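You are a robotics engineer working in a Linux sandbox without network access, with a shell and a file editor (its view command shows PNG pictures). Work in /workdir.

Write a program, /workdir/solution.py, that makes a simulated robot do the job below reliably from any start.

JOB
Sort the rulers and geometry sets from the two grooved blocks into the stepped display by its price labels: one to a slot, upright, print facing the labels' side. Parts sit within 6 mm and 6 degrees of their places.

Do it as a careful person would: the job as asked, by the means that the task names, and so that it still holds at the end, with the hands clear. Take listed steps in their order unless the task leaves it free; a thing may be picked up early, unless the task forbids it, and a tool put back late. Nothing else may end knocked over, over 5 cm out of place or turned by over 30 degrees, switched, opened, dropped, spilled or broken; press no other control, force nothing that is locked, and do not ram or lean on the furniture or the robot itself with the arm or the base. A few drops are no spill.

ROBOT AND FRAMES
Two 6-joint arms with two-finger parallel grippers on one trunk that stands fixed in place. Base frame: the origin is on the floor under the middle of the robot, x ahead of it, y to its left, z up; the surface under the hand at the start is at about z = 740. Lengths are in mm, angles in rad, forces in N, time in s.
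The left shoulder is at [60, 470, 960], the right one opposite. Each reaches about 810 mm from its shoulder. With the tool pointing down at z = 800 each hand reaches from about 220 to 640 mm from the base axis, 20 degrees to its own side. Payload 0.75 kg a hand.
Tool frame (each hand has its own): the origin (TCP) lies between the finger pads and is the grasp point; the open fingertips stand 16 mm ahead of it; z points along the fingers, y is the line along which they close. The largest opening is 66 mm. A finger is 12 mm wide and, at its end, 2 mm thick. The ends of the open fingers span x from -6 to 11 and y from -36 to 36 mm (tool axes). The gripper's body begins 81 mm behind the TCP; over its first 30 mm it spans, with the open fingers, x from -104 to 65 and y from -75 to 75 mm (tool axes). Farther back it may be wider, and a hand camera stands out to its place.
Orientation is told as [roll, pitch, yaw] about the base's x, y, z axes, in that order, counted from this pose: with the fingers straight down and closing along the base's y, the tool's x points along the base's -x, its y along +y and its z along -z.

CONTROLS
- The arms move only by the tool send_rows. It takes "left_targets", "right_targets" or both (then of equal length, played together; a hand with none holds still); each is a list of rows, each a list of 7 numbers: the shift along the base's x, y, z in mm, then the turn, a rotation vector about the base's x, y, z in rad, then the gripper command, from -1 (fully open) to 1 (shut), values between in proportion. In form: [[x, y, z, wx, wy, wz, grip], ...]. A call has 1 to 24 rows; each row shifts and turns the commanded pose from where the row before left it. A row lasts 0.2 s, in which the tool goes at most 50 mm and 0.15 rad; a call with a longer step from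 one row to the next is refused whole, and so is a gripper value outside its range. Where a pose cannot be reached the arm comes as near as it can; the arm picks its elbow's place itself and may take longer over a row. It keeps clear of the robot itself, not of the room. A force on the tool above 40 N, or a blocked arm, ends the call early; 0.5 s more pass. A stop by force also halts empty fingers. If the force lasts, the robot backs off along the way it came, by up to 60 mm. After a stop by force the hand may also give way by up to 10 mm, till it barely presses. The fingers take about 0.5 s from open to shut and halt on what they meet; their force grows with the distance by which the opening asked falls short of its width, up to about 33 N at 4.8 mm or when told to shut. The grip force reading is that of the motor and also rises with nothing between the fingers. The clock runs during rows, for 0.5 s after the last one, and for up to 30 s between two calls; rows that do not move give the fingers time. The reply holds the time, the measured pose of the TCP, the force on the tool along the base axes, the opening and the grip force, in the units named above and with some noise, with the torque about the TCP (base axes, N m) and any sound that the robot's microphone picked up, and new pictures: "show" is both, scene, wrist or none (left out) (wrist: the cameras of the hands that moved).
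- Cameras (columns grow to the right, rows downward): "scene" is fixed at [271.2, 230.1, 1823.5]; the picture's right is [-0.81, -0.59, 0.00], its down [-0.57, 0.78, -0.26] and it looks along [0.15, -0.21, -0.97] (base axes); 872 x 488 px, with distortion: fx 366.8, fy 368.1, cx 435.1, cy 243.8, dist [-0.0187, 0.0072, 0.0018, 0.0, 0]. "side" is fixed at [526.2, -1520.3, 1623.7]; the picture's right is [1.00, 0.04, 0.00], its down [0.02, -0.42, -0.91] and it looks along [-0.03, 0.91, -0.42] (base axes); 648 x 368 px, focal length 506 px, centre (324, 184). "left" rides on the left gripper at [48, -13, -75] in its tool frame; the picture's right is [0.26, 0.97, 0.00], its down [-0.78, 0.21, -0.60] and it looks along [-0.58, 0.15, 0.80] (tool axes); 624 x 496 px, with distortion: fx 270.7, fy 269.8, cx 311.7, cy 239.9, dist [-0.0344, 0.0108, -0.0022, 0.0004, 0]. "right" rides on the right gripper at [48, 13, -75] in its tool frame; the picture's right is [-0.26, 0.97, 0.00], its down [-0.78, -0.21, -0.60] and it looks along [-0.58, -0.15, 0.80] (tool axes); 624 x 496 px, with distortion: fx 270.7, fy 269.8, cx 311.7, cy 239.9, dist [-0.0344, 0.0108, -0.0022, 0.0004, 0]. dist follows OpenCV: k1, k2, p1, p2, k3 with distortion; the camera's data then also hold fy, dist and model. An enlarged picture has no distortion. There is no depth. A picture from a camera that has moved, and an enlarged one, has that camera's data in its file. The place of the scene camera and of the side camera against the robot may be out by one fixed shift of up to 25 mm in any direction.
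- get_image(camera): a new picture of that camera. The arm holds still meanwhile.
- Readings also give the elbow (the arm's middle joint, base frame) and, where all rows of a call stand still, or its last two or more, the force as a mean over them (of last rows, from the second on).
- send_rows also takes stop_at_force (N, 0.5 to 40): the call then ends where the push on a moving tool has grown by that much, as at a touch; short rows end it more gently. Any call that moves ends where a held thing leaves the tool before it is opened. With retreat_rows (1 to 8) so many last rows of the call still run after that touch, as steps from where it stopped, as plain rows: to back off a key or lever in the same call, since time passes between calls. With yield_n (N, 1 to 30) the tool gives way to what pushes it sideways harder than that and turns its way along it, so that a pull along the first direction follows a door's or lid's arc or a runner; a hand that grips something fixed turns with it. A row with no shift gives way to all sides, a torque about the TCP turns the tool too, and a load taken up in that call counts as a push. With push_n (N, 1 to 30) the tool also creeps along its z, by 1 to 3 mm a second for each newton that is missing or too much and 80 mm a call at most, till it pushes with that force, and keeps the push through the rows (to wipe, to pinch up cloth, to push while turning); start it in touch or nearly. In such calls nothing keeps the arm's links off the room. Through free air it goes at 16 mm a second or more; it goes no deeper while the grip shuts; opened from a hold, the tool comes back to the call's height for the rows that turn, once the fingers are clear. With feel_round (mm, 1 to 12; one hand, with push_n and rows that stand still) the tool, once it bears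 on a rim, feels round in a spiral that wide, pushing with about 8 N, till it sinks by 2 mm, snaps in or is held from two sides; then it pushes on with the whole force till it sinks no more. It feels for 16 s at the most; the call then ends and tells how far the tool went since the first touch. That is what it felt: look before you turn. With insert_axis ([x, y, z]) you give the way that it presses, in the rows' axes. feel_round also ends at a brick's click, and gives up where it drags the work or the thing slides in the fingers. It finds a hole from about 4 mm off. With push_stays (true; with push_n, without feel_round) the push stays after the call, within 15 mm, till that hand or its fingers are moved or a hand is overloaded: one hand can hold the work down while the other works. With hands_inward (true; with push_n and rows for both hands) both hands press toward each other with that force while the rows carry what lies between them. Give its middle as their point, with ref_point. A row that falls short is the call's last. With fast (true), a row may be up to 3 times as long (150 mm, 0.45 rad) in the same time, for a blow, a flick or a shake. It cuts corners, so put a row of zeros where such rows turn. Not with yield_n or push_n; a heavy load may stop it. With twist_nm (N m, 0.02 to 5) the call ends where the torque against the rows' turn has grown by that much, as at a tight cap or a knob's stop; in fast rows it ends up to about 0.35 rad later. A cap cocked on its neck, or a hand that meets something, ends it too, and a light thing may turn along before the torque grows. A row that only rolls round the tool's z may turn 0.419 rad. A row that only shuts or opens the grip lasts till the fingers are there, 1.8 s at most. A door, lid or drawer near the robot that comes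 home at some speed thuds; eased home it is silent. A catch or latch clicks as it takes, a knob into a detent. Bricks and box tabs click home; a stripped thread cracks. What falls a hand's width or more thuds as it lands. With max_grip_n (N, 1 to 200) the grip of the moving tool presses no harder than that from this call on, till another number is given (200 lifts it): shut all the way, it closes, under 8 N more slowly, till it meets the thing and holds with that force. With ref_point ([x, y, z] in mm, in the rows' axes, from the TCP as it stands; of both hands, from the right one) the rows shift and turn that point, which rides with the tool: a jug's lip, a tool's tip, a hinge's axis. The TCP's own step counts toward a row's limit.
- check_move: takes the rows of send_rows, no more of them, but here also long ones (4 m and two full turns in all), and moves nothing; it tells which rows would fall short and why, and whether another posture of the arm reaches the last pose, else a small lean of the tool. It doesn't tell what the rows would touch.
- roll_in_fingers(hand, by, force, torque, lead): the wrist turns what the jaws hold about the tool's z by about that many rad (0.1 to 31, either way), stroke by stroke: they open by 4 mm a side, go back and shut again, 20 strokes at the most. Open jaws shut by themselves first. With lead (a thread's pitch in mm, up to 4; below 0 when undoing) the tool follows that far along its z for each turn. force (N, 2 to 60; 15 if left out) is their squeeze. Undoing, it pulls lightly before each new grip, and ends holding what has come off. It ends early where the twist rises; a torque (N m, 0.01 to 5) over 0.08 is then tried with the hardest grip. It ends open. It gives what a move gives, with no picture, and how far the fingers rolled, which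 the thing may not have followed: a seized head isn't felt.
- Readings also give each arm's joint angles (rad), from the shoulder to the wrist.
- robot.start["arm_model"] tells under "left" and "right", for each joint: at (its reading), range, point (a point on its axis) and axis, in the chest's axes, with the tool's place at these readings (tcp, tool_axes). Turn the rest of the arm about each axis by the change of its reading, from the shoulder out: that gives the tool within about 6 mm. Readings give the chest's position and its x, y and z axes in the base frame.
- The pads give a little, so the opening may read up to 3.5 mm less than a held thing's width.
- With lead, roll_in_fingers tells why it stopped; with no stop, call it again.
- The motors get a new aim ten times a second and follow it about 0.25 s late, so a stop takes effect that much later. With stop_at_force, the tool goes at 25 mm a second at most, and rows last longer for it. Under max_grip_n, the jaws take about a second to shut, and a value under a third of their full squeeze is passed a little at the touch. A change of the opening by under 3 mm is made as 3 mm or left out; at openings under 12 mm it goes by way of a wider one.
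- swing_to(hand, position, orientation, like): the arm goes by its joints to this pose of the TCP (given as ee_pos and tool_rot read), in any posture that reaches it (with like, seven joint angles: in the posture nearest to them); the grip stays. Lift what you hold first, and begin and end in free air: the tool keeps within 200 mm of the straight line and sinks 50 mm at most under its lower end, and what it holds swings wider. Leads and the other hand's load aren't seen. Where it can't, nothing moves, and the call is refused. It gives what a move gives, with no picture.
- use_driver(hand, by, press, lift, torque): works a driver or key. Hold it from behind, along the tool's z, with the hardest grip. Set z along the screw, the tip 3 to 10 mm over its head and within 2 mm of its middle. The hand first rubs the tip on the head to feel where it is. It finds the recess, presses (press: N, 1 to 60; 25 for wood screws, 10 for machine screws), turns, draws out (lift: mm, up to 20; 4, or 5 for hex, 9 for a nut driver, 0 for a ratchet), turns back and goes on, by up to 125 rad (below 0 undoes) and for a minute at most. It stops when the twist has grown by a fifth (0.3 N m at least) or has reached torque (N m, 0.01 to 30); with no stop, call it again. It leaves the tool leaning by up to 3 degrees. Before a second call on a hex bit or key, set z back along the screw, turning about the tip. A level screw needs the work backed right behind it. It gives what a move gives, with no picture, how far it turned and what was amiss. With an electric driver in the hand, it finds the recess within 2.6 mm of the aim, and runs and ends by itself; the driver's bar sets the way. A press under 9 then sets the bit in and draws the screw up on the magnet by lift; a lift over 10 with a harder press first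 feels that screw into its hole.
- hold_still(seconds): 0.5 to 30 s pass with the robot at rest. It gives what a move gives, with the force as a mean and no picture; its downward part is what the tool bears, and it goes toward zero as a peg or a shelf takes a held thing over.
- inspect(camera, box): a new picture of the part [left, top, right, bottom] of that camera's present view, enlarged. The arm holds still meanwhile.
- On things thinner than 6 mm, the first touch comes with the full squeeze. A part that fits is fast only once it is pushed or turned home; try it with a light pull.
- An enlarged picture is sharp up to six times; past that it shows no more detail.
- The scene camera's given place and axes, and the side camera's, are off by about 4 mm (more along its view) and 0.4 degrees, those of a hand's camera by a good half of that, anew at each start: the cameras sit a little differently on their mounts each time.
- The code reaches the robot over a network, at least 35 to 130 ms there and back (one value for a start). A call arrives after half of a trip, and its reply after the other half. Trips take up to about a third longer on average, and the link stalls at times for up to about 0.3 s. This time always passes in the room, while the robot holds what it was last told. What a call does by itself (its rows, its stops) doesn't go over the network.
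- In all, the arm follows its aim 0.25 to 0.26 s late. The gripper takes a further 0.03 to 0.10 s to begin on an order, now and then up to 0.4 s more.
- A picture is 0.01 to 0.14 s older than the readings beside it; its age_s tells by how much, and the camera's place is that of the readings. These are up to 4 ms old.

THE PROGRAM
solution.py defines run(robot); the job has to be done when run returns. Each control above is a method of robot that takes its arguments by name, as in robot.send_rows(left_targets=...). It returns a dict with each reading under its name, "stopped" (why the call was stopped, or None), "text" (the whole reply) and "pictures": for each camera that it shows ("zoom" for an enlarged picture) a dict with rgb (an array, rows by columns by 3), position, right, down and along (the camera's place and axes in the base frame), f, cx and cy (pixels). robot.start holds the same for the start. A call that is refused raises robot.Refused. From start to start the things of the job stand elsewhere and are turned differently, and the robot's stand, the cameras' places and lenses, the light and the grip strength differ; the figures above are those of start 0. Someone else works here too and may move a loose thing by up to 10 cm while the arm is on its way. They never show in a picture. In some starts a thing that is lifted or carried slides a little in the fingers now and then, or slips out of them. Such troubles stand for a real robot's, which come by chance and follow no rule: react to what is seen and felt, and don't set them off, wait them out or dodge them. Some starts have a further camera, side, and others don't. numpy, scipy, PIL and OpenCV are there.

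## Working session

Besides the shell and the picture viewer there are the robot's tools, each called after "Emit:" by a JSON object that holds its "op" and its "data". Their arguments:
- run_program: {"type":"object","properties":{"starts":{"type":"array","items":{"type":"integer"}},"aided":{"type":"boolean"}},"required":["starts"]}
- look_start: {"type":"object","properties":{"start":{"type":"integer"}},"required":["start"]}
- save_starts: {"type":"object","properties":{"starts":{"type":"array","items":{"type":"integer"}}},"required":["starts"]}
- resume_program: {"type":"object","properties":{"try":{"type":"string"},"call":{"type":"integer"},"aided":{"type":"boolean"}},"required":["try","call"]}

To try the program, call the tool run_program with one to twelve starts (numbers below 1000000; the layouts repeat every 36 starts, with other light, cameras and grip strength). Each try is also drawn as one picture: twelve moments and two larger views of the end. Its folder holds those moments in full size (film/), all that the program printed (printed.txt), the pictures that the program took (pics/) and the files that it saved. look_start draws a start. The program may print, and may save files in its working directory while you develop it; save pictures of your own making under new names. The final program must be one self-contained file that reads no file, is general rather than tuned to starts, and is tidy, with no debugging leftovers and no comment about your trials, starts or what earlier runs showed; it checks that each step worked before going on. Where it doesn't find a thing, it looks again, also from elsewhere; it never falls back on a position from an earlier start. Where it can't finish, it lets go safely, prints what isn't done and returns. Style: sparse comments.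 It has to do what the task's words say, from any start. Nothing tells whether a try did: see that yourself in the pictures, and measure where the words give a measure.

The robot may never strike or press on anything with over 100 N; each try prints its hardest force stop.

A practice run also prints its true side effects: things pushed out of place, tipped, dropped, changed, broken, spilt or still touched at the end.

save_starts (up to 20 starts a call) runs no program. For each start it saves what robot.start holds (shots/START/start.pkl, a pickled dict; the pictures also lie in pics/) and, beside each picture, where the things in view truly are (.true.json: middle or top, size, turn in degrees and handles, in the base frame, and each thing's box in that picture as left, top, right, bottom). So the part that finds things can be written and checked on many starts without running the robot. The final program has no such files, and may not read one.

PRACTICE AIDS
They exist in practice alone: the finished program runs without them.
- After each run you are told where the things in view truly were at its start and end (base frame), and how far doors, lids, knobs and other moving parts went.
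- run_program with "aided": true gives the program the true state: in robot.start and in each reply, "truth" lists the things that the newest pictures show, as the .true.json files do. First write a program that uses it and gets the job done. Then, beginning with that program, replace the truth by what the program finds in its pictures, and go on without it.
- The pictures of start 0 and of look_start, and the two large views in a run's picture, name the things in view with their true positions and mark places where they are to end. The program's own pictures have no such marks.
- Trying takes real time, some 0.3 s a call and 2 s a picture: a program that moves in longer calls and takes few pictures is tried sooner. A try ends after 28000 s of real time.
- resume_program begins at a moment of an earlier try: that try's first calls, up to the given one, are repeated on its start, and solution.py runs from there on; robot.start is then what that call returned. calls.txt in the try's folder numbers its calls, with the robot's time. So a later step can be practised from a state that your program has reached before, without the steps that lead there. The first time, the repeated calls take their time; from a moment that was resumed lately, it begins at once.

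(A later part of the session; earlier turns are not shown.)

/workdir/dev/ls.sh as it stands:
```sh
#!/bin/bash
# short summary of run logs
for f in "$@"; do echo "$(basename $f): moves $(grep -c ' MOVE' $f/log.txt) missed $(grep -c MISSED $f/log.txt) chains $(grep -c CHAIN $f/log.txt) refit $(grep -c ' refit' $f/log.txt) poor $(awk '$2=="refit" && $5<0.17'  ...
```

Emit:
{"op": "run_program", "data": {"starts": [1009,2018,3604,5046,7207,10813,14415,20176,36017,72018,108019,360022], "aided": false}}

```text
start 1009: the program ran to its end; ended at 1746 s after 1102 calls; force stops 0; side effects: none; picture: runs/021_start1009/film.png
truly, at the start (base frame, mm): stepped display middle [564.0, 52.0, 788.0], turned 91.0 degrees; long ruler middle [649.0, -250.0, 867.0], turned -99.0 degrees; short ruler middle [595.0, -248.0, 842.0], turned -99.0 degrees; long ruler middle [579.0, -357.0, 867.0], turned -99.0 degrees; short ruler middle [475.0, -335.0, 842.0], turned 81.0 degrees; violet ruler middle [490.0, -246.0, 848.0], turned -99.0 degrees; geometry set middle [629.0, -344.0, 855.0], turned -99.0 degrees; long ruler middle [666.0, 444.0, 867.0], turned -63.0 degrees; short ruler middle [631.0, 393.0, 842.0], turned -63.0 degrees; violet ruler middle [629.0, 515.0, 848.0], turned -63.0 degrees; geometry set middle [536.0, -269.0, 855.0], turned 81.0 degrees; long ruler middle [586.0, 487.0, 867.0], turned 117.0 degrees; short ruler middle [493.0, 435.0, 842.0], turned -63.0 degrees; violet ruler middle [537.0, 351.0, 848.0], turned 117.0 degrees; geometry set middle [574.0, 386.0, 855.0], turned -63.0 degrees; side panel middle [472.0, -880.0, 809.0], turned 8.0 degrees
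truly, at the end (base frame, mm): stepped display middle [525.0, 52.0, 788.0], turned 80.0 degrees; long ruler middle [565.0, -97.0, 866.0], turned 80.0 degrees; short ruler middle [495.0, -8.0, 871.0], turned 80.0 degrees; long ruler middle [438.0, -74.0, 911.0], turned 80.0 degrees; short ruler middle [535.0, -14.0, 856.0], turned 80.0 degrees; violet ruler middle [549.0, 61.0, 862.0], turned 80.0 degrees; geometry set middle [525.0, 170.0, 884.0], turned 80.0 degrees; long ruler middle [478.0, -81.0, 896.0], turned 80.0 degrees; short ruler middle [453.0, 1.0, 886.0], turned 80.0 degrees; violet ruler middle [468.0, 75.0, 892.0], turned 80.0 degrees; geometry set middle [566.0, 162.0, 869.0], turned 80.0 degrees; long ruler middle [519.0, -88.0, 881.0], turned 80.0 degrees; short ruler middle [577.0, -21.0, 841.0], turned 80.0 degrees; violet ruler middle [506.0, 67.0, 877.0], turned 80.0 degrees; geometry set middle [483.0, 177.0, 899.0], turned 80.0 degrees
14 of 14 slots are filled.

start 2018: the program ran to its end; ended at 1726 s after 1057 calls; force stops 2, the hardest at 40 N; side effects: none; picture: runs/021_start2018/film.png
truly, at the start (base frame, mm): stepped display middle [557.0, 18.0, 788.0], turned 68.0 degrees; long ruler middle [593.0, -265.0, 867.0], turned -92.0 degrees; short ruler middle [539.0, -270.0, 842.0], turned -92.0 degrees; long ruler middle [536.0, -380.0, 867.0], turned -92.0 degrees; short ruler middle [431.0, -371.0, 842.0], turned 88.0 degrees; violet ruler middle [435.0, -281.0, 848.0], turned -92.0 degrees; geometry set middle [585.0, -361.0, 855.0], turned -92.0 degrees; long ruler middle [632.0, 318.0, 867.0], turned -118.0 degrees; short ruler middle [571.0, 317.0, 842.0], turned -118.0 degrees; violet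 ruler middle [669.0, 389.0, 848.0], turned -118.0 degrees; geometry set middle [483.0, -298.0, 855.0], turned 88.0 degrees; long ruler middle [622.0, 408.0, 867.0], turned 62.0 degrees; short ruler middle [527.0, 455.0, 842.0], turned -118.0 degrees; violet ruler middle [482.0, 371.0, 848.0], turned 62.0 degrees; geometry set middle [532.0, 361.0, 855.0], turned -118.0 degrees; grooved block middle [505.0, -324.0, 762.0], turned -92.0 degrees
truly, at the end (base frame, mm): stepped display middle [557.0, 18.0, 788.0], turned 68.0 degrees; long ruler middle [521.0, -119.0, 881.0], turned 68.0 degrees; short ruler middle [512.0, -34.0, 871.0], turned 68.0 degrees; long ruler middle [564.0, -137.0, 866.0], turned 68.0 degrees; short ruler middle [551.0, -49.0, 856.0], turned 68.0 degrees; violet ruler middle [544.0, 35.0, 877.0], turned 68.0 degrees; geometry set middle [542.0, 148.0, 899.0], turned 68.0 degrees; long ruler middle [487.0, -104.0, 896.0], turned 68.0 degrees; short ruler middle [474.0, -17.0, 886.0], turned 68.0 degrees; violet ruler middle [502.0, 53.0, 892.0], turned 68.0 degrees; geometry set middle [581.0, 133.0, 884.0], turned 67.0 degrees; long ruler middle [444.0, -88.0, 911.0], turned 68.0 degrees; short ruler middle [590.0, -66.0, 841.0], turned 67.0 degrees; violet ruler middle [581.0, 21.0, 862.0], turned 68.0 degrees; geometry set middle [620.0, 118.0, 869.0], turned 68.0 degrees
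14 of 14 slots are filled.

start 3604: the program ran to its end; ended at 1282 s after 867 calls; force stops 0; side effects: none; picture: runs/021_start3604/film.png
truly, at the start (base frame, mm): stepped display middle [455.0, -30.0, 788.0], turned 166.0 degrees; long ruler middle [644.0, -240.0, 867.0], turned -100.0 degrees; short ruler middle [590.0, -237.0, 842.0], turned -100.0 degrees; long ruler middle [573.0, -346.0, 867.0], turned -100.0 degrees; short ruler middle [469.0, -323.0, 842.0], turned 80.0 degrees; violet ruler middle [485.0, -235.0, 848.0], turned -100.0 degrees; geometry set middle [623.0, -334.0, 855.0], turned -100.0 degrees; long ruler middle [565.0, 291.0, 867.0], turned -68.0 degrees; short ruler middle [527.0, 243.0, 842.0], turned -68.0 degrees; violet ruler middle [534.0, 365.0, 848.0], turned -68.0 degrees; geometry set middle [531.0, -258.0, 855.0], turned 80.0 degrees; long ruler middle [489.0, 341.0, 867.0], turned 112.0 degrees; short ruler middle [393.0, 297.0, 842.0], turned -68.0 degrees; violet ruler middle [429.0, 209.0, 848.0], turned 112.0 degrees; geometry set middle [469.0, 241.0, 855.0], turned -68.0 degrees; grooved block middle [478.0, 277.0, 762.0], turned -68.0 degrees
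truly, at the end (base frame, mm): stepped display middle [455.0, -30.0, 788.0], turned 166.0 degrees; long ruler middle [575.0, -126.0, 911.0], turned 165.0 degrees; short ruler middle [501.0, -107.0, 886.0], turned 166.0 degrees; long ruler middle [595.0, -44.0, 881.0], turned 165.0 degrees; short ruler middle [533.0, 15.0, 841.0], turned 166.0 degrees; violet ruler middle [427.0, -88.0, 892.0], turned 166.0 degrees; geometry set middle [337.0, -21.0, 884.0], turned 166.0 degrees; long ruler middle [585.0, -86.0, 896.0], turned 166.0 degrees; short ruler middle [511.0, -66.0, 871.0], turned 166.0 degrees; violet ruler middle [449.0, -7.0, 862.0], turned 166.0 degrees; geometry set middle [326.0, -62.0, 899.0], turned 166.0 degrees; long ruler middle [605.0, -3.0, 866.0], turned 166.0 degrees; short ruler middle [522.0, -26.0, 856.0], turned 165.0 degrees; violet ruler middle [438.0, -47.0, 877.0], turned 166.0 degrees; geometry set middle [347.0, 19.0, 869.0], turned 166.0 degrees
14 of 14 slots are filled.

start 5046: the program ran to its end; ended at 1682 s after 1135 calls; force stops 0; side effects: none; picture: runs/021_start5046/film.png
truly, at the start (base frame, mm): stepped display middle [502.0, 71.0, 788.0], turned 24.0 degrees; long ruler middle [597.0, -156.0, 867.0], turned -69.0 degrees; short ruler middle [550.0, -182.0, 842.0], turned -69.0 degrees; long ruler middle [591.0, -284.0, 867.0], turned -69.0 degrees; short ruler middle [491.0, -318.0, 842.0], turned 111.0 degrees; violet ruler middle [459.0, -234.0, 848.0], turned -69.0 degrees; geometry set middle [628.0, -247.0, 855.0], turned -69.0 degrees; long ruler middle [669.0, 430.0, 867.0], turned -55.0 degrees; short ruler middle [642.0, 375.0, 842.0], turned -55.0 degrees; violet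 ruler middle [622.0, 495.0, 848.0], turned -55.0 degrees; geometry set middle [510.0, -230.0, 855.0], turned 111.0 degrees; long ruler middle [583.0, 462.0, 867.0], turned 125.0 degrees; short ruler middle [499.0, 397.0, 842.0], turned -55.0 degrees; violet ruler middle [554.0, 320.0, 848.0], turned 125.0 degrees; geometry set middle [586.0, 360.0, 855.0], turned -55.0 degrees; grooved block middle [540.0, -245.0, 762.0], turned -69.0 degrees
truly, at the end (base frame, mm): stepped display middle [502.0, 71.0, 788.0], turned 24.0 degrees; long ruler middle [366.0, 33.0, 896.0], turned 24.0 degrees; short ruler middle [452.0, 25.0, 856.0], turned 24.0 degrees; long ruler middle [382.0, -6.0, 881.0], turned 24.0 degrees; short ruler middle [470.0, -13.0, 841.0], turned 24.0 degrees; violet ruler middle [505.0, 95.0, 877.0], turned 24.0 degrees; geometry set middle [600.0, 138.0, 884.0], turned 24.0 degrees; long ruler middle [349.0, 74.0, 911.0], turned 24.0 degrees; short ruler middle [417.0, 102.0, 886.0], turned 24.0 degrees; violet ruler middle [487.0, 135.0, 892.0], turned 24.0 degrees; geometry set middle [616.0, 98.0, 869.0], turned 24.0 degrees; long ruler middle [400.0, -44.0, 866.0], turned 24.0 degrees; short ruler middle [434.0, 66.0, 871.0], turned 24.0 degrees; violet ruler middle [522.0, 56.0, 862.0], turned 24.0 degrees; geometry set middle [583.0, 176.0, 899.0], turned 24.0 degrees
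14 of 14 slots are filled.

start 7207: the program ran to its end; ended at 1441 s after 896 calls; force stops 0; side effects: none; picture: runs/021_start7207/film.png
truly, at the start (base frame, mm): stepped display middle [440.0, 56.0, 788.0], turned -98.0 degrees; long ruler middle [605.0, -201.0, 867.0], turned -85.0 degrees; short ruler middle [552.0, -213.0, 842.0], turned -85.0 degrees; long ruler middle [563.0, -322.0, 867.0], turned -85.0 degrees; short ruler middle [457.0, -326.0, 842.0], turned 95.0 degrees; violet ruler middle [450.0, -237.0, 848.0], turned -85.0 degrees; geometry set middle [609.0, -297.0, 855.0], turned -85.0 degrees; long ruler middle [487.0, 352.0, 867.0], turned -95.0 degrees; short ruler middle [430.0, 327.0, 842.0], turned -95.0 degrees; violet ruler middle [492.0, 432.0, 848.0], turned -95.0 degrees; geometry set middle [500.0, -247.0, 855.0], turned 95.0 degrees; long ruler middle [441.0, 431.0, 867.0], turned 85.0 degrees; short ruler middle [335.0, 435.0, 842.0], turned -95.0 degrees; violet ruler middle [328.0, 340.0, 848.0], turned 85.0 degrees; geometry set middle [378.0, 351.0, 855.0], turned -95.0 degrees; header board middle [490.0, -857.0, 871.0], turned -82.0 degrees
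truly, at the end (base frame, mm): stepped display middle [440.0, 56.0, 788.0], turned -98.0 degrees; long ruler middle [397.0, 204.0, 866.0], turned -98.0 degrees; short ruler middle [386.0, 127.0, 841.0], turned -98.0 degrees; long ruler middle [438.0, 197.0, 881.0], turned -98.0 degrees; short ruler middle [426.0, 123.0, 856.0], turned -98.0 degrees; violet ruler middle [501.0, 35.0, 892.0], turned -98.0 degrees; geometry set middle [487.0, -68.0, 899.0], turned -98.0 degrees; long ruler middle [521.0, 185.0, 911.0], turned -98.0 degrees; short ruler middle [470.0, 117.0, 871.0], turned -98.0 degrees; violet ruler middle [416.0, 48.0, 862.0], turned -98.0 degrees; geometry set middle [403.0, -57.0, 869.0], turned -98.0 degrees; long ruler middle [477.0, 191.0, 896.0], turned -98.0 degrees; short ruler middle [511.0, 111.0, 886.0], turned -98.0 degrees; violet ruler middle [457.0, 42.0, 877.0], turned -98.0 degrees; geometry set middle [448.0, -62.0, 884.0], turned -98.0 degrees
14 of 14 slots are filled.

start 10813: the program ran to its end; ended at 1281 s after 842 calls; force stops 0; side effects: none; picture: runs/021_start10813/film.png
truly, at the start (base frame, mm): stepped display middle [457.0, 52.0, 788.0], turned 8.0 degrees; long ruler middle [553.0, -227.0, 867.0], turned -116.0 degrees; short ruler middle [501.0, -209.0, 842.0], turned -116.0 degrees; long ruler middle [454.0, -309.0, 867.0], turned -116.0 degrees; short ruler middle [361.0, -257.0, 842.0], turned 64.0 degrees; violet ruler middle [402.0, -177.0, 848.0], turned -116.0 degrees; geometry set middle [506.0, -311.0, 855.0], turned -116.0 degrees; long ruler middle [499.0, 422.0, 867.0], turned -118.0 degrees; short ruler middle [438.0, 421.0, 842.0], turned -118.0 degrees; violet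 ruler middle [535.0, 494.0, 848.0], turned -118.0 degrees; geometry set middle [439.0, -212.0, 855.0], turned 64.0 degrees; long ruler middle [488.0, 513.0, 867.0], turned 62.0 degrees; short ruler middle [392.0, 557.0, 842.0], turned -118.0 degrees; violet ruler middle [348.0, 473.0, 848.0], turned 62.0 degrees; geometry set middle [399.0, 463.0, 855.0], turned -118.0 degrees; grooved block middle [448.0, -244.0, 762.0], turned -116.0 degrees
truly, at the end (base frame, mm): stepped display middle [457.0, 52.0, 788.0], turned 8.0 degrees; long ruler middle [327.0, -32.0, 866.0], turned 8.0 degrees; short ruler middle [403.0, -20.0, 841.0], turned 9.0 degrees; long ruler middle [321.0, 10.0, 881.0], turned 8.0 degrees; short ruler middle [397.0, 22.0, 856.0], turned 8.0 degrees; violet ruler middle [472.0, 33.0, 862.0], turned 8.0 degrees; geometry set middle [568.0, 90.0, 884.0], turned 8.0 degrees; long ruler middle [309.0, 94.0, 911.0], turned 8.0 degrees; short ruler middle [384.0, 106.0, 886.0], turned 9.0 degrees; violet ruler middle [458.0, 117.0, 892.0], turned 8.0 degrees; geometry set middle [574.0, 48.0, 869.0], turned 8.0 degrees; long ruler middle [315.0, 52.0, 896.0], turned 8.0 degrees; short ruler middle [389.0, 65.0, 871.0], turned 8.0 degrees; violet ruler middle [466.0, 75.0, 877.0], turned 8.0 degrees; geometry set middle [562.0, 131.0, 899.0], turned 8.0 degrees
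14 of 14 slots are filled.

start 14415: the program ran to its end; ended at 5052 s after 2078 calls; force stops 1, the hardest at 40 N; side effects: none; picture: runs/021_start14415/film.png
truly, at the start (base frame, mm): stepped display middle [441.0, 10.0, 788.0], turned -129.0 degrees; long ruler middle [569.0, -252.0, 867.0], turned -90.0 degrees; short ruler middle [515.0, -259.0, 842.0], turned -90.0 degrees; long ruler middle [517.0, -369.0, 867.0], turned -90.0 degrees; short ruler middle [411.0, -364.0, 842.0], turned 90.0 degrees; violet ruler middle [412.0, -274.0, 848.0], turned -90.0 degrees; geometry set middle [565.0, -348.0, 855.0], turned -90.0 degrees; long ruler middle [591.0, 394.0, 867.0], turned -61.0 degrees; short ruler middle [559.0, 342.0, 842.0], turned -61.0 degrees; violet ruler middle [551.0, 463.0, 848.0], turned -61.0 degrees; geometry set middle [461.0, -289.0, 855.0], turned 90.0 degrees; long ruler middle [510.0, 435.0, 867.0], turned 119.0 degrees; short ruler middle [419.0, 379.0, 842.0], turned -61.0 degrees; violet ruler middle [466.0, 296.0, 848.0], turned 119.0 degrees; geometry set middle [501.0, 333.0, 855.0], turned -61.0 degrees; grooved block middle [483.0, -314.0, 762.0], turned -90.0 degrees
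truly, at the end (base frame, mm): stepped display middle [407.0, 22.0, 788.0], turned -116.0 degrees; long ruler middle [569.0, -252.0, 867.0], turned -90.0 degrees; short ruler middle [515.0, -259.0, 842.0], turned -90.0 degrees; long ruler middle [525.0, 120.0, 911.0], turned -116.0 degrees; short ruler middle [411.0, -364.0, 842.0], turned 90.0 degrees; violet ruler middle [412.0, -274.0, 848.0], turned -90.0 degrees; geometry set middle [565.0, -348.0, 855.0], turned -90.0 degrees; long ruler middle [591.0, 394.0, 867.0], turned -61.0 degrees; short ruler middle [559.0, 342.0, 842.0], turned -61.0 degrees; violet ruler middle [551.0, 463.0, 848.0], turned -61.0 degrees; geometry set middle [461.0, -289.0, 855.0], turned 90.0 degrees; long ruler middle [500.0, 429.0, 867.0], turned 119.0 degrees; short ruler middle [419.0, 379.0, 842.0], turned -61.0 degrees; violet ruler middle [466.0, 296.0, 848.0], turned 119.0 degrees; geometry set middle [501.0, 333.0, 855.0], turned -61.0 degrees
Giving up: the long ruler is not between the fingers
Not done: no long ruler in step 1 of its column.
Not done: no long ruler in step 2 of its column.
Not done: no long ruler in step 3 of its column.
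Not done: no short ruler in step 1 of its column.
Not done: no short ruler in step 2 of its column.
Not done: no short ruler in step 3 of its column.
Not done: no short ruler in step 4 of its column.
Not done: no violet ruler in step 2 of its column.
Not done: no violet ruler in step 3 of its column.
Not done: no violet ruler in step 4 of its column.
Not done: no geometry set in step 2 of its column.
Not done: no geometry set in step 3 of its column.
Not done: no geometry set in step 4 of its column.
Not seen again after it was put in: the long ruler in step 4.
1 of 14 slots are filled.

start 20176: the program ran to its end; ended at 1652 s after 1085 calls; force stops 0; side effects: none; picture: runs/021_start20176/film.png
truly, at the start (base frame, mm): stepped display middle [493.0, 3.0, 788.0], turned -162.0 degrees; long ruler middle [689.0, -277.0, 867.0], turned -118.0 degrees; short ruler middle [638.0, -258.0, 842.0], turned -118.0 degrees; long ruler middle [588.0, -356.0, 867.0], turned -118.0 degrees; short ruler middle [497.0, -303.0, 842.0], turned 62.0 degrees; violet ruler middle [539.0, -223.0, 848.0], turned -118.0 degrees; geometry set middle [640.0, -360.0, 855.0], turned -118.0 degrees; long ruler middle [589.0, 472.0, 867.0], turned -47.0 degrees; short ruler middle [570.0, 413.0, 842.0], turned -47.0 degrees; violet ruler middle [533.0, 530.0, 848.0], turned -47.0 degrees; geometry set middle [575.0, -259.0, 855.0], turned 62.0 degrees; long ruler middle [500.0, 491.0, 867.0], turned 133.0 degrees; short ruler middle [426.0, 415.0, 842.0], turned -47.0 degrees; violet ruler middle [491.0, 346.0, 848.0], turned 133.0 degrees; geometry set middle [517.0, 391.0, 855.0], turned -47.0 degrees; grooved block middle [512.0, 428.0, 762.0], turned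 -47.0 degrees
truly, at the end (base frame, mm): stepped display middle [493.0, 3.0, 788.0], turned -162.0 degrees; long ruler middle [606.0, 108.0, 866.0], turned -162.0 degrees; short ruler middle [573.0, -38.0, 886.0], turned -161.0 degrees; long ruler middle [646.0, -14.0, 911.0], turned -162.0 degrees; short ruler middle [535.0, 83.0, 841.0], turned -162.0 degrees; violet ruler middle [500.0, -61.0, 892.0], turned -162.0 degrees; geometry set middle [389.0, -55.0, 884.0], turned -162.0 degrees; long ruler middle [633.0, 26.0, 896.0], turned -162.0 degrees; short ruler middle [561.0, 3.0, 871.0], turned -162.0 degrees; violet ruler middle [488.0, -20.0, 877.0], turned -162.0 degrees; geometry set middle [377.0, -13.0, 869.0], turned -162.0 degrees; long ruler middle [620.0, 68.0, 881.0], turned -162.0 degrees; short ruler middle [547.0, 43.0, 856.0], turned -162.0 degrees; violet ruler middle [476.0, 20.0, 862.0], turned -162.0 degrees; geometry set middle [402.0, -93.0, 899.0], turned -162.0 degrees
14 of 14 slots are filled.

start 36017: the program ran to its end; ended at 1513 s after 978 calls; force stops 0; side effects: none; picture: runs/021_start36017/film.png
truly, at the start (base frame, mm): stepped display middle [460.0, 33.0, 788.0], turned 173.0 degrees; long ruler middle [492.0, -206.0, 867.0], turned -91.0 degrees; short ruler middle [438.0, -212.0, 842.0], turned -91.0 degrees; long ruler middle [438.0, -322.0, 867.0], turned -91.0 degrees; short ruler middle [332.0, -314.0, 842.0], turned 89.0 degrees; violet ruler middle [334.0, -224.0, 848.0], turned -91.0 degrees; geometry set middle [486.0, -302.0, 855.0], turned -91.0 degrees; long ruler middle [528.0, 254.0, 867.0], turned -93.0 degrees; short ruler middle [472.0, 227.0, 842.0], turned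 -93.0 degrees; violet ruler middle [531.0, 334.0, 848.0], turned -93.0 degrees; geometry set middle [383.0, -241.0, 855.0], turned 89.0 degrees; long ruler middle [480.0, 332.0, 867.0], turned 87.0 degrees; short ruler middle [374.0, 333.0, 842.0], turned -93.0 degrees; violet ruler middle [369.0, 238.0, 848.0], turned 87.0 degrees; geometry set middle [419.0, 250.0, 855.0], turned -93.0 degrees; header board middle [490.0, -857.0, 871.0], turned -82.0 degrees
truly, at the end (base frame, mm): stepped display middle [460.0, 33.0, 788.0], turned 173.0 degrees; long ruler middle [591.0, -50.0, 911.0], turned 173.0 degrees; short ruler middle [514.0, -38.0, 886.0], turned 173.0 degrees; long ruler middle [596.0, -6.0, 896.0], turned 173.0 degrees; short ruler middle [521.0, 3.0, 871.0], turned 173.0 degrees; violet ruler middle [439.0, -29.0, 892.0], turned 173.0 degrees; geometry set middle [342.0, 29.0, 884.0], turned 173.0 degrees; long ruler middle [602.0, 36.0, 881.0], turned 173.0 degrees; short ruler middle [527.0, 45.0, 856.0], turned 173.0 degrees; violet ruler middle [450.0, 56.0, 862.0], turned 173.0 degrees; geometry set middle [336.0, -15.0, 899.0], turned 173.0 degrees; long ruler middle [607.0, 78.0, 866.0], turned 173.0 degrees; short ruler middle [531.0, 88.0, 841.0], turned 173.0 degrees; violet ruler middle [445.0, 14.0, 877.0], turned 173.0 degrees; geometry set middle [347.0, 69.0, 869.0], turned 173.0 degrees
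14 of 14 slots are filled.

start 72018: the program ran to its end; ended at 1469 s after 1031 calls; force stops 0; side effects: none; picture: runs/021_start72018/film.png
truly, at the start (base frame, mm): stepped display middle [404.0, 27.0, 788.0], turned 95.0 degrees; long ruler middle [531.0, -210.0, 867.0], turned -73.0 degrees; short ruler middle [481.0, -233.0, 842.0], turned -73.0 degrees; long ruler middle [515.0, -337.0, 867.0], turned -73.0 degrees; short ruler middle [412.0, -363.0, 842.0], turned 107.0 degrees; violet ruler middle [387.0, -277.0, 848.0], turned -73.0 degrees; geometry set middle [555.0, -303.0, 855.0], turned -73.0 degrees; long ruler middle [543.0, 327.0, 867.0], turned -83.0 degrees; short ruler middle [493.0, 291.0, 842.0], turned -83.0 degrees; violet ruler middle [532.0, 407.0, 848.0], turned -83.0 degrees; geometry set middle [438.0, -277.0, 855.0], turned 107.0 degrees; long ruler middle [483.0, 396.0, 867.0], turned 97.0 degrees; short ruler middle [378.0, 379.0, 842.0], turned -83.0 degrees; violet ruler middle [390.0, 284.0, 848.0], turned 97.0 degrees; geometry set middle [437.0, 305.0, 855.0], turned -83.0 degrees; header board middle [440.0, -906.0, 871.0], turned -82.0 degrees
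truly, at the end (base frame, mm): stepped display middle [404.0, 27.0, 788.0], turned 95.0 degrees; long ruler middle [435.0, -112.0, 881.0], turned 95.0 degrees; short ruler middle [390.0, -40.0, 871.0], turned 95.0 degrees; long ruler middle [479.0, -108.0, 866.0], turned 94.0 degrees; short ruler middle [472.0, -32.0, 841.0], turned 95.0 degrees; violet ruler middle [385.0, 36.0, 877.0], turned 95.0 degrees; geometry set middle [331.0, 137.0, 899.0], turned 95.0 degrees; long ruler middle [353.0, -117.0, 911.0], turned 95.0 degrees; short ruler middle [431.0, -35.0, 856.0], turned 95.0 degrees; violet ruler middle [340.0, 34.0, 892.0], turned 95.0 degrees; geometry set middle [374.0, 140.0, 884.0], turned 95.0 degrees; long ruler middle [396.0, -114.0, 896.0], turned 95.0 degrees; short ruler middle [346.0, -42.0, 886.0], turned 95.0 degrees; violet ruler middle [424.0, 41.0, 862.0], turned 95.0 degrees; geometry set middle [415.0, 145.0, 869.0], turned 95.0 degrees
14 of 14 slots are filled.

start 108019: the program ran to its end; ended at 1497 s after 941 calls; force stops 0; side effects: none; picture: runs/021_start108019/film.png
truly, at the start (base frame, mm): stepped display middle [474.0, 71.0, 788.0], turned -96.0 degrees; long ruler middle [613.0, -216.0, 867.0], turned -76.0 degrees; short ruler middle [563.0, -236.0, 842.0], turned -76.0 degrees; long ruler middle [592.0, -342.0, 867.0], turned -76.0 degrees; short ruler middle [488.0, -363.0, 842.0], turned 104.0 degrees; violet ruler middle [466.0, -276.0, 848.0], turned -76.0 degrees; geometry set middle [633.0, -310.0, 855.0], turned -76.0 degrees; long ruler middle [624.0, 394.0, 867.0], turned -94.0 degrees; short ruler middle [568.0, 368.0, 842.0], turned -94.0 degrees; violet ruler middle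 [628.0, 474.0, 848.0], turned -94.0 degrees; geometry set middle [518.0, -279.0, 855.0], turned 104.0 degrees; long ruler middle [578.0, 473.0, 867.0], turned 86.0 degrees; short ruler middle [471.0, 476.0, 842.0], turned -94.0 degrees; violet ruler middle [465.0, 381.0, 848.0], turned 86.0 degrees; geometry set middle [515.0, 392.0, 855.0], turned -94.0 degrees; header board middle [490.0, -856.0, 871.0], turned -82.0 degrees
truly, at the end (base frame, mm): stepped display middle [474.0, 71.0, 788.0], turned -96.0 degrees; long ruler middle [510.0, 207.0, 896.0], turned -96.0 degrees; short ruler middle [416.0, 142.0, 841.0], turned -96.0 degrees; long ruler middle [551.0, 204.0, 911.0], turned -96.0 degrees; short ruler middle [457.0, 137.0, 856.0], turned -96.0 degrees; violet ruler middle [493.0, 57.0, 877.0], turned -96.0 degrees; geometry set middle [527.0, -52.0, 899.0], turned -96.0 degrees; long ruler middle [423.0, 217.0, 866.0], turned -96.0 degrees; short ruler middle [543.0, 127.0, 886.0], turned -96.0 degrees; violet ruler middle [452.0, 61.0, 862.0], turned -96.0 degrees; geometry set middle [441.0, -43.0, 869.0], turned -96.0 degrees; long ruler middle [465.0, 213.0, 881.0], turned -96.0 degrees; short ruler middle [501.0, 132.0, 871.0], turned -96.0 degrees; violet ruler middle [535.0, 52.0, 892.0], turned -96.0 degrees; geometry set middle [483.0, -46.0, 884.0], turned -96.0 degrees
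14 of 14 slots are filled.

start 360022: the simulator could not run this start; take another
```

```bash
cd /workdir/dev && ./ls.sh ../runs/021_*; wc -l ../runs/021_start14415/log.txt; grep -v "^[0-9]* route" ../runs/021_start14415/log.txt | cut -c1-200 | head -150
```

```text
021_start1009: moves 14 missed 4 chains 31 refit 64 poor 0 nomatch 0 faces 32 shoves 1 trouble 0 stop 0
021_start108019: moves 14 missed 3 chains 28 refit 63 poor 2 nomatch 0 faces 33 shoves 1 trouble 0 stop 0
021_start10813: moves 14 missed 3 chains 28 refit 59 poor 0 nomatch 0 faces 28 shoves 0 trouble 0 stop 0
021_start14415: moves 16 missed 0 chains 2 refit 10 poor 10 nomatch 274 faces 11 shoves 1 trouble 15 stop 1
021_start20176: moves 14 missed 6 chains 31 refit 70 poor 1 nomatch 0 faces 37 shoves 0 trouble 0 stop 0
021_start2018: moves 14 missed 2 chains 34 refit 67 poor 0 nomatch 0 faces 37 shoves 0 trouble 0 stop 2
021_start36017: moves 14 missed 8 chains 29 refit 71 poor 1 nomatch 0 faces 35 shoves 0 trouble 0 stop 0
021_start3604: moves 14 missed 2 chains 28 refit 59 poor 1 nomatch 0 faces 29 shoves 0 trouble 0 stop 0
021_start5046: moves 14 missed 9 chains 31 refit 74 poor 1 nomatch 2 faces 37 shoves 1 trouble 0 stop 0
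021_start72018: moves 14 missed 12 chains 28 refit 73 poor 0 nomatch 0 faces 33 shoves 0 trouble 0 stop 0
021_start7207: moves 14 missed 4 chains 28 refit 64 poor 0 nomatch 0 faces 32 shoves 0 trouble 0 stop 0
4359 ../runs/021_start14415/log.txt
1 drive left 3 [ 0.3 -0.8 -3. ] [-0.  6.  2.  1. -1.  0.] 19 20
2 drive right 7 [ 1.9  2.  -2.5] [  0.  18. -21.  -2.   9.  -3.] 19 22
3 drive left 10 [0.5 1.1 9.6] [-13.  -8. -25.  12.  19.  -8.] -19 -4
4 drive right 10 [-1.  -2.2 11.8] [-14. -15. -27.  20.  23. -10.] -19 -10
6 surprise 0
6 match scene display True 27.3 (1.0, 392)
7 surprise 0
7 match scene left block True 24.2 (0.7573221757322176, 181)
8 surprise 0
8 match scene right block True 23.0 (0.803347280334728, 192)
9 calibrate left 253 35.6
10 drive left 15 [-2.3  0.9 -6.9] [ -2.  13.  -4.  25.   8. -19.] 19 21
11 surprise 16
11 match left display True 30.9 (0.7833333333333333, 282)
11 calibrate left 281 16.0
12 drive left 23 [ 2.  -1.3 -1.7] [ 10.  44. -65. -29.  68.  38.] 23 15
13 match left display False 10.4 (0.7372448979591837, 289)
13 calibrate left 273 15.5
14 drive left 10 [ 1.3  1.3 -1.3] [  4.  -3.   5. -19.  -7.   9.] 19 22
15 match left display False 12.3 (0.6920821114369502, 236)
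15 calibrate left 298 15.9
16 drive left 6 [ 0.7 -1.7 -0.4] [ -1.  11. -14.   9.   7.   7.] 23 22
17 match left display False 11.8 (0.7231638418079096, 256)
17 calibrate left 305 16.5
18 drive left 8 [-0.9  1.5  5. ] [ -8.   3. -19.  18.  23.  -2.] -19 -17
19 surprise 96
19 match left display False 11.0 (0.9920634920634921, 375)
19 calibrate left 301 14.9
20 drive left 6 [-1.   0.2 -3. ] [  3.  -4.  16.  -5. -12.  -4.] 19 31
21 surprise 104
21 match left display False 10.5 (0.9920634920634921, 375)
21 calibrate left 284 15.4
22 drive left 8 [-0.7  1.   4. ] [  5. -15.   4. -16.  -6.  22.] -19 -18
23 match left display False 12.6 (0.7321428571428571, 287)
23 calibrate left 315 14.8
24 drive left 7 [-0.4  1.2 -3. ] [ -7.   6.   4.  16.   5. -16.] 19 21
25 surprise 107
25 match left display False 11.1 (1.0, 354)
25 calibrate left 272 14.7
26 drive left 5 [ 0.4 -0.7 -0.1] [  6.   7. -15. -15.  10.  -0.] 23 19
27 surprise 16
27 match left display True 10.5 (0.7648725212464589, 270)
28 drive left 13 [ 1.  -1.1 13.9] [-26.   1. -49.  29.  32. -30.] -19 -14
28 calibrate right 238 34.7
29 drive right 10 [-0.8 -0.2 -5.1] [ 10.  14.  -2. -19.  12.  17.] 19 22
30 surprise 14
30 match right display True 26.4 (0.9863760217983651, 362)
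30 calibrate right 206 12.4
31 drive right 21 [ 0.5 -3.8 -3.5] [-12.   0. -16.  74.   1. -77.] 23 24
32 surprise 11
32 match right display True 9.5 (0.9623824451410659, 307)
32 calibrate right 229 5.8
33 drive right 14 [-0.7  7.1  1.1] [ -3.  27. -51.  24.  17. -18.] -19 -21
34 surprise 6
34 match right display True 4.9 (0.9892761394101877, 369)
34 calibrate right 239 3.3
36 drive right 35 [-2.6 -5.1 15.7] [ -7.  -3. -54. -14.  59.  46.] -22 18
37 surprise 5
37 match right display True 3.4 (0.9513677811550152, 313)
37 calibrate right 228 1.7
38 drive right 10 [ 3.9  0.2 -8.7] [ -4.  31. -15.  10.  11.   6.] 19 26
39 surprise 4
39 match right display True 1.1 (1.0, 344)
39 calibrate right 202 1.6
40 drive right 13 [-2.1  1.4 11.7] [ 12.  -3. -37.  -3.  23. -19.] -19 -7
41 surprise 0
41 match scene display True 1.6 (1.0, 392)
42 surprise 0
42 match scene left block True 1.8 (0.7364016736401674, 176)
43 surprise 0
43 match scene right block True 1.7 (0.8158995815899581, 195)
44 drive left 21 [-0.3 -0.5 -2.5] [ -1.   9.  -5.   8.  -2. -17.] 19 16
45 surprise 28
45 match left left block False 4.6 (0.3333333333333333, 84)
45 confirm left block ['scene', 'left', 'right']
46 surprise 0
46 match scene left block True 1.3 (0.7573221757322176, 181)
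47 drive left 14 [-0.9  1.8 -5.4] [ 0.  9.  5.  9. -1. 19.] 20 23
48 match left left block False 5.0 (0.15546218487394958, 37)
48 confirm left block ['scene', 'left', 'right']
49 surprise 0
49 match scene left block True 1.1 (0.7531380753138075, 180)
51 drive left 30 [-0.6 -1.1  9.8] [ 11.  -3. -32. -12.  35.  46.] -19 -7
52 match left left block False 5.0 (0.24686192468619247, 59)
52 confirm left block ['scene', 'left', 'right']
53 surprise 0
53 match scene left block True 0.9 (0.7573221757322176, 181)
54 drive left 13 [ 2.1 -3.3 -3.6] [ -1.  15.  -0.   1.  -6. -13.] 19 17
55 match left left block False 3.4 (0.168, 42)
55 confirm left block ['scene', 'left', 'right']
56 surprise 0
56 match scene left block True 0.9 (0.7405857740585774, 177)
57 drive left 20 [-1.5  2.1 -2.4] [-3.  2. -6. 24.  7. -5.] 20 22
58 match left left block False 4.1 (0.13247863247863248, 31)
58 confirm left block ['scene', 'left', 'right']
59 surprise 0
59 match scene left block True 0.8 (0.7248908296943232, 166)
60 drive left 13 [0.4 0.4 5.1] [ -1.  -0.  -8. -12.  15.  -6.] -19 -16
61 match left left block False 4.3 (0.07539682539682539, 19)
61 confirm left block ['scene', 'left', 'right']
62 surprise 0
62 match scene left block True 0.8 (0.7489539748953975, 179)
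63 drive left 17 [  1.4  -0.2 -13.1] [-3. 18.  1. 17. -6. -5.] 19 21
64 match left right block False 5.2 (0.1589958158995816, 38)
64 confirm right block ['scene', 'left', 'right']
65 surprise 0
65 match scene right block True 1.2 (0.8158995815899581, 195)
67 drive left 37 [-1.9  2.  14.2] [ -14.  -43.  -37. -191.   11.  222.] -19 -13
68 match left right block False 7.3 (0.35564853556485354, 85)
68 confirm right block ['scene', 'left', 'right']
69 surprise 0
69 match scene right block True 1.0 (0.8158995815899581, 195)
70 drive left 18 [ 1.9 -1.9  1.5] [-1.  5. -9. -7. -0. -7.] -19 -18
71 drive right 14 [-2.8 -1.2  3.6] [ -0. -23. -13.  25.   4. -36.] -19 -4
72 surprise 4
72 match right right block True 1.9 (0.5591836734693878, 137)
74 drive right 40 [ 0.4  0.9 -2.8] [ 5. 20. -8. -4.  8. 18.] 19 18
75 surprise 5
75 match right right block True 2.0 (0.7792207792207793, 180)
76 drive right 11 [ 0.8 -1.7 -0.3] [ -2.  10. -13. -11.  11. -12.] -19 -11
77 surprise 1
77 match right right block True 1.1 (0.7405857740585774, 177)
79 drive right 32 [ 1.  -0.1 -2.9] [ -5.  11.  -7.   3.   3. -29.] 19 24
80 surprise 4
80 match right right block True 1.6 (0.6277056277056277, 145)
81 drive right 21 [-0.3  3.5  6.3] [ -6.  31. -52.  -4.  35.  -5.] -19 -16
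82 surprise 2
82 match right right block True 0.9 (0.6111111111111112, 154)
83 drive right 8 [ 0.  -3.2 -1.5] [ 0. -2. 12.  1. -1. -0.] 19 20
84 surprise 1
84 match right right block True 0.8 (0.624, 156)
85 drive right 13 [  1.5   2.4 -12.6] [ -6.  12.   6.   5. -24.  13.] 22 21
86 surprise 6
86 match right left block True 1.6 (0.6108786610878661, 146)
88 drive right 44 [ 1.9 -0.1 -5.1] [ -4.  31. -43.  -5.  21.  63.] 22 31
89 surprise 3
89 match right left block True 1.1 (0.7531380753138075, 180)
90 drive right 20 [-2.3  1.2 21.7] [ -7.  26. -96.  22.  89. -33.] -19 -14
90 finding right block long ruler 0.36 [-55.  -24.5   9. ] [-1.  -0.1]
90 finding right block long ruler 0.29 [ 62.3 -76.5   9. ] [-1.  -0.1]
90 finding right block violet ruler 0.28 [40.  79.5  9. ] [-1.  -0.1]
90 finding right block geometry set 0.25 [24.3 26.8  9. ] [ 1. -0.]
90 finding right block short ruler 0.23 [-50.   79.5   9. ] [ 1.  -0.1]
90 finding left block short ruler 0.16 [50.7 79.5  9. ] [-1.  -0.1]
90 finding right block short ruler 0.14 [ 55.3 -24.5   9. ] [-1.  -0.1]
90 finding left block long ruler 0.14 [-19.  -76.5   9. ] [-1.  -0.1]
90 finding right block geometry set 0.14 [-33.7 -77.2   9. ] [-1. -0.]
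90 finding left block short ruler 0.1 [-49.3 -24.5   9. ] [-1.  -0.1]
90 finding left block violet ruler 0.09 [ 60.7 -76.5   9. ] [-1.  -0.1]
90 finding left block geometry set 0.09 [-29.7  26.8   9. ] [-1. -0.]
```

View /workdir/runs/021_start14415/film.png

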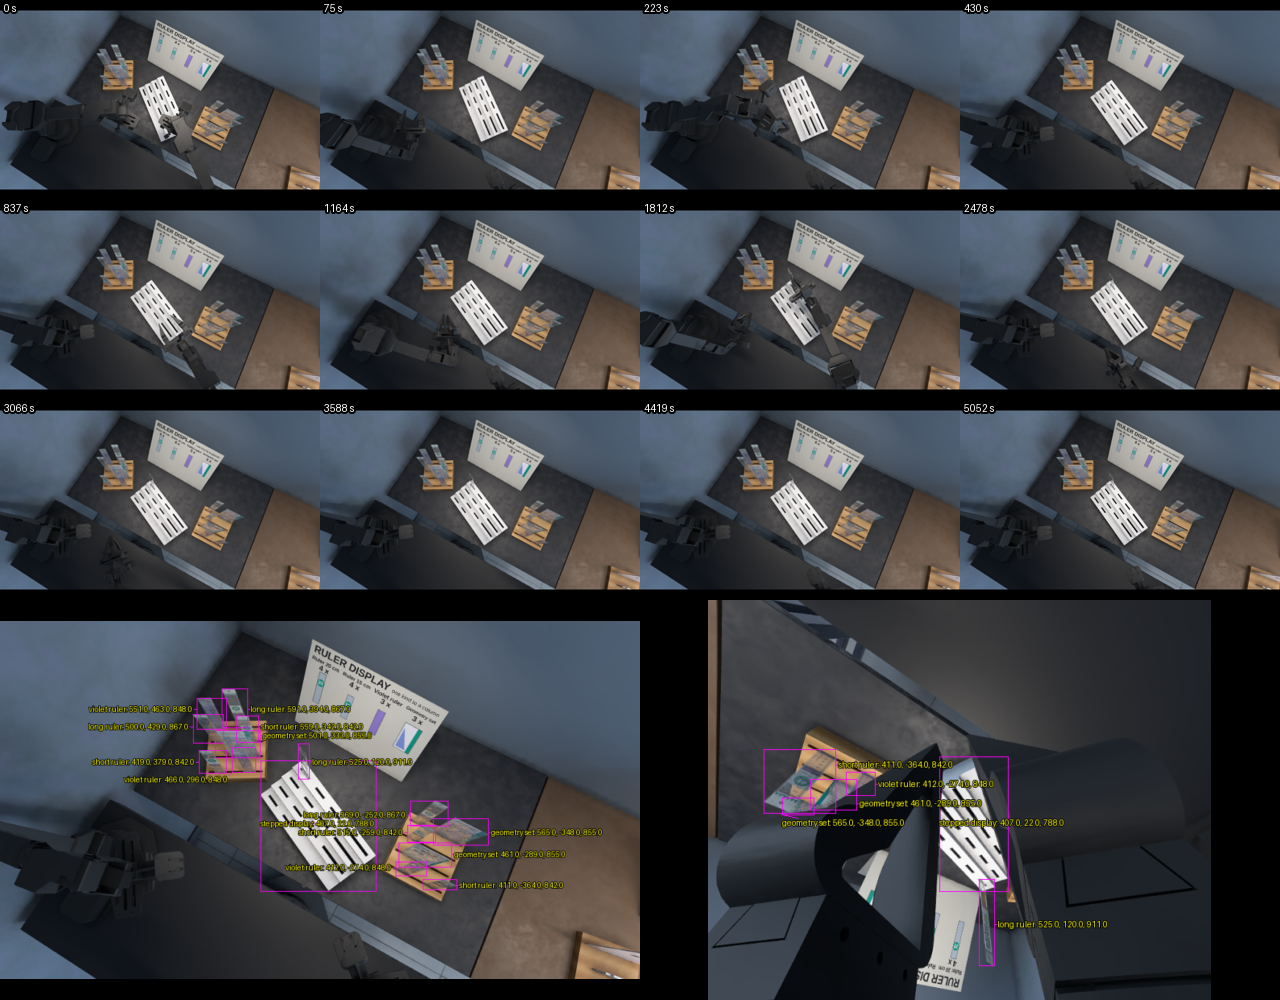

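```bash
cd /workdir/dev && python ov.py 021_start14415:11,19 && grep -n "def locate_camera" -A32 p2_vision.py
```

```text
219:def locate_camera(view, shape, T, reach=30.0, boxes=()):
220-    """Corrects view.T by a thing whose pose is known; gives the covariance of the correction, or None."""
221-    points, bright, _ = visible_edges(view, shape, T, boxes)
222-    if len(points) < 40:
223-        return None
224-    middle, start, wide = points.mean(0), view.T, bool(reach > 20)
225-    sight = unit(middle - view.eye)
226-    across = unit(np.cross(sight, start[:3, 1]))
227-    shifts = grid(reach, 2.5 if wide else 2.0, across, np.cross(sight, across))
228-    rolls = np.arange(-3, 4) * 0.03 * min(1.0, reach / 40)
229-    keep = slice(None, None, 1 + len(points) // 220)
230-    score = contrast(view, shape, points[keep], bright[keep], shifts, rolls)
231-    score -= 0.02 * (shifts ** 2).sum(1) / reach ** 2
232-    fits = []
233-    # The rows of slots look alike, so a wide search weighs several peaks.
234-    for _ in range(4 if wide else 1):
235-        r, s = np.unravel_index(score.argmax(), score.shape)
236-        score[:, np.linalg.norm(shifts - shifts[s], axis=1) < 14] = -1
237-        swing = turn(np.cross(sight, shifts[s]) / np.linalg.norm(middle - view.eye)) @ turn(sight * rolls[r])
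238-        first = np.r_[0, 0, 0, turn_vector(start[:3, :3].T @ swing.T @ start[:3, :3])]
239-        fits.append(fit_edges(view, shape, T, lambda y: start @ inverse(nudged(start, y)), first,
240-                              [5, 5, 5, 0.04, 0.04, 0.04], boxes, (6, 4, 2.5, 2, 2)[not wide:]))
241-    x, covariance, share, count = max(fits, key=lambda f: f[2] * f[3])
242-    view.share = share, count
243-    if share < LEAST_SHARE[shape][wide] or count < 45:
244-        return None
245-    view.T = nudged(start, x)
246-    return covariance
247-
248-
249-def likeliest_shift(view, shape, points, bright, reach, rolls):
250-    shifts, keep = grid(reach, 2.0, *np.eye(3)[:2]), slice(None, None, 1 + len(points) // 220)
251-    score = contrast(view, shape, points[keep], bright[keep], shifts, rolls)
```

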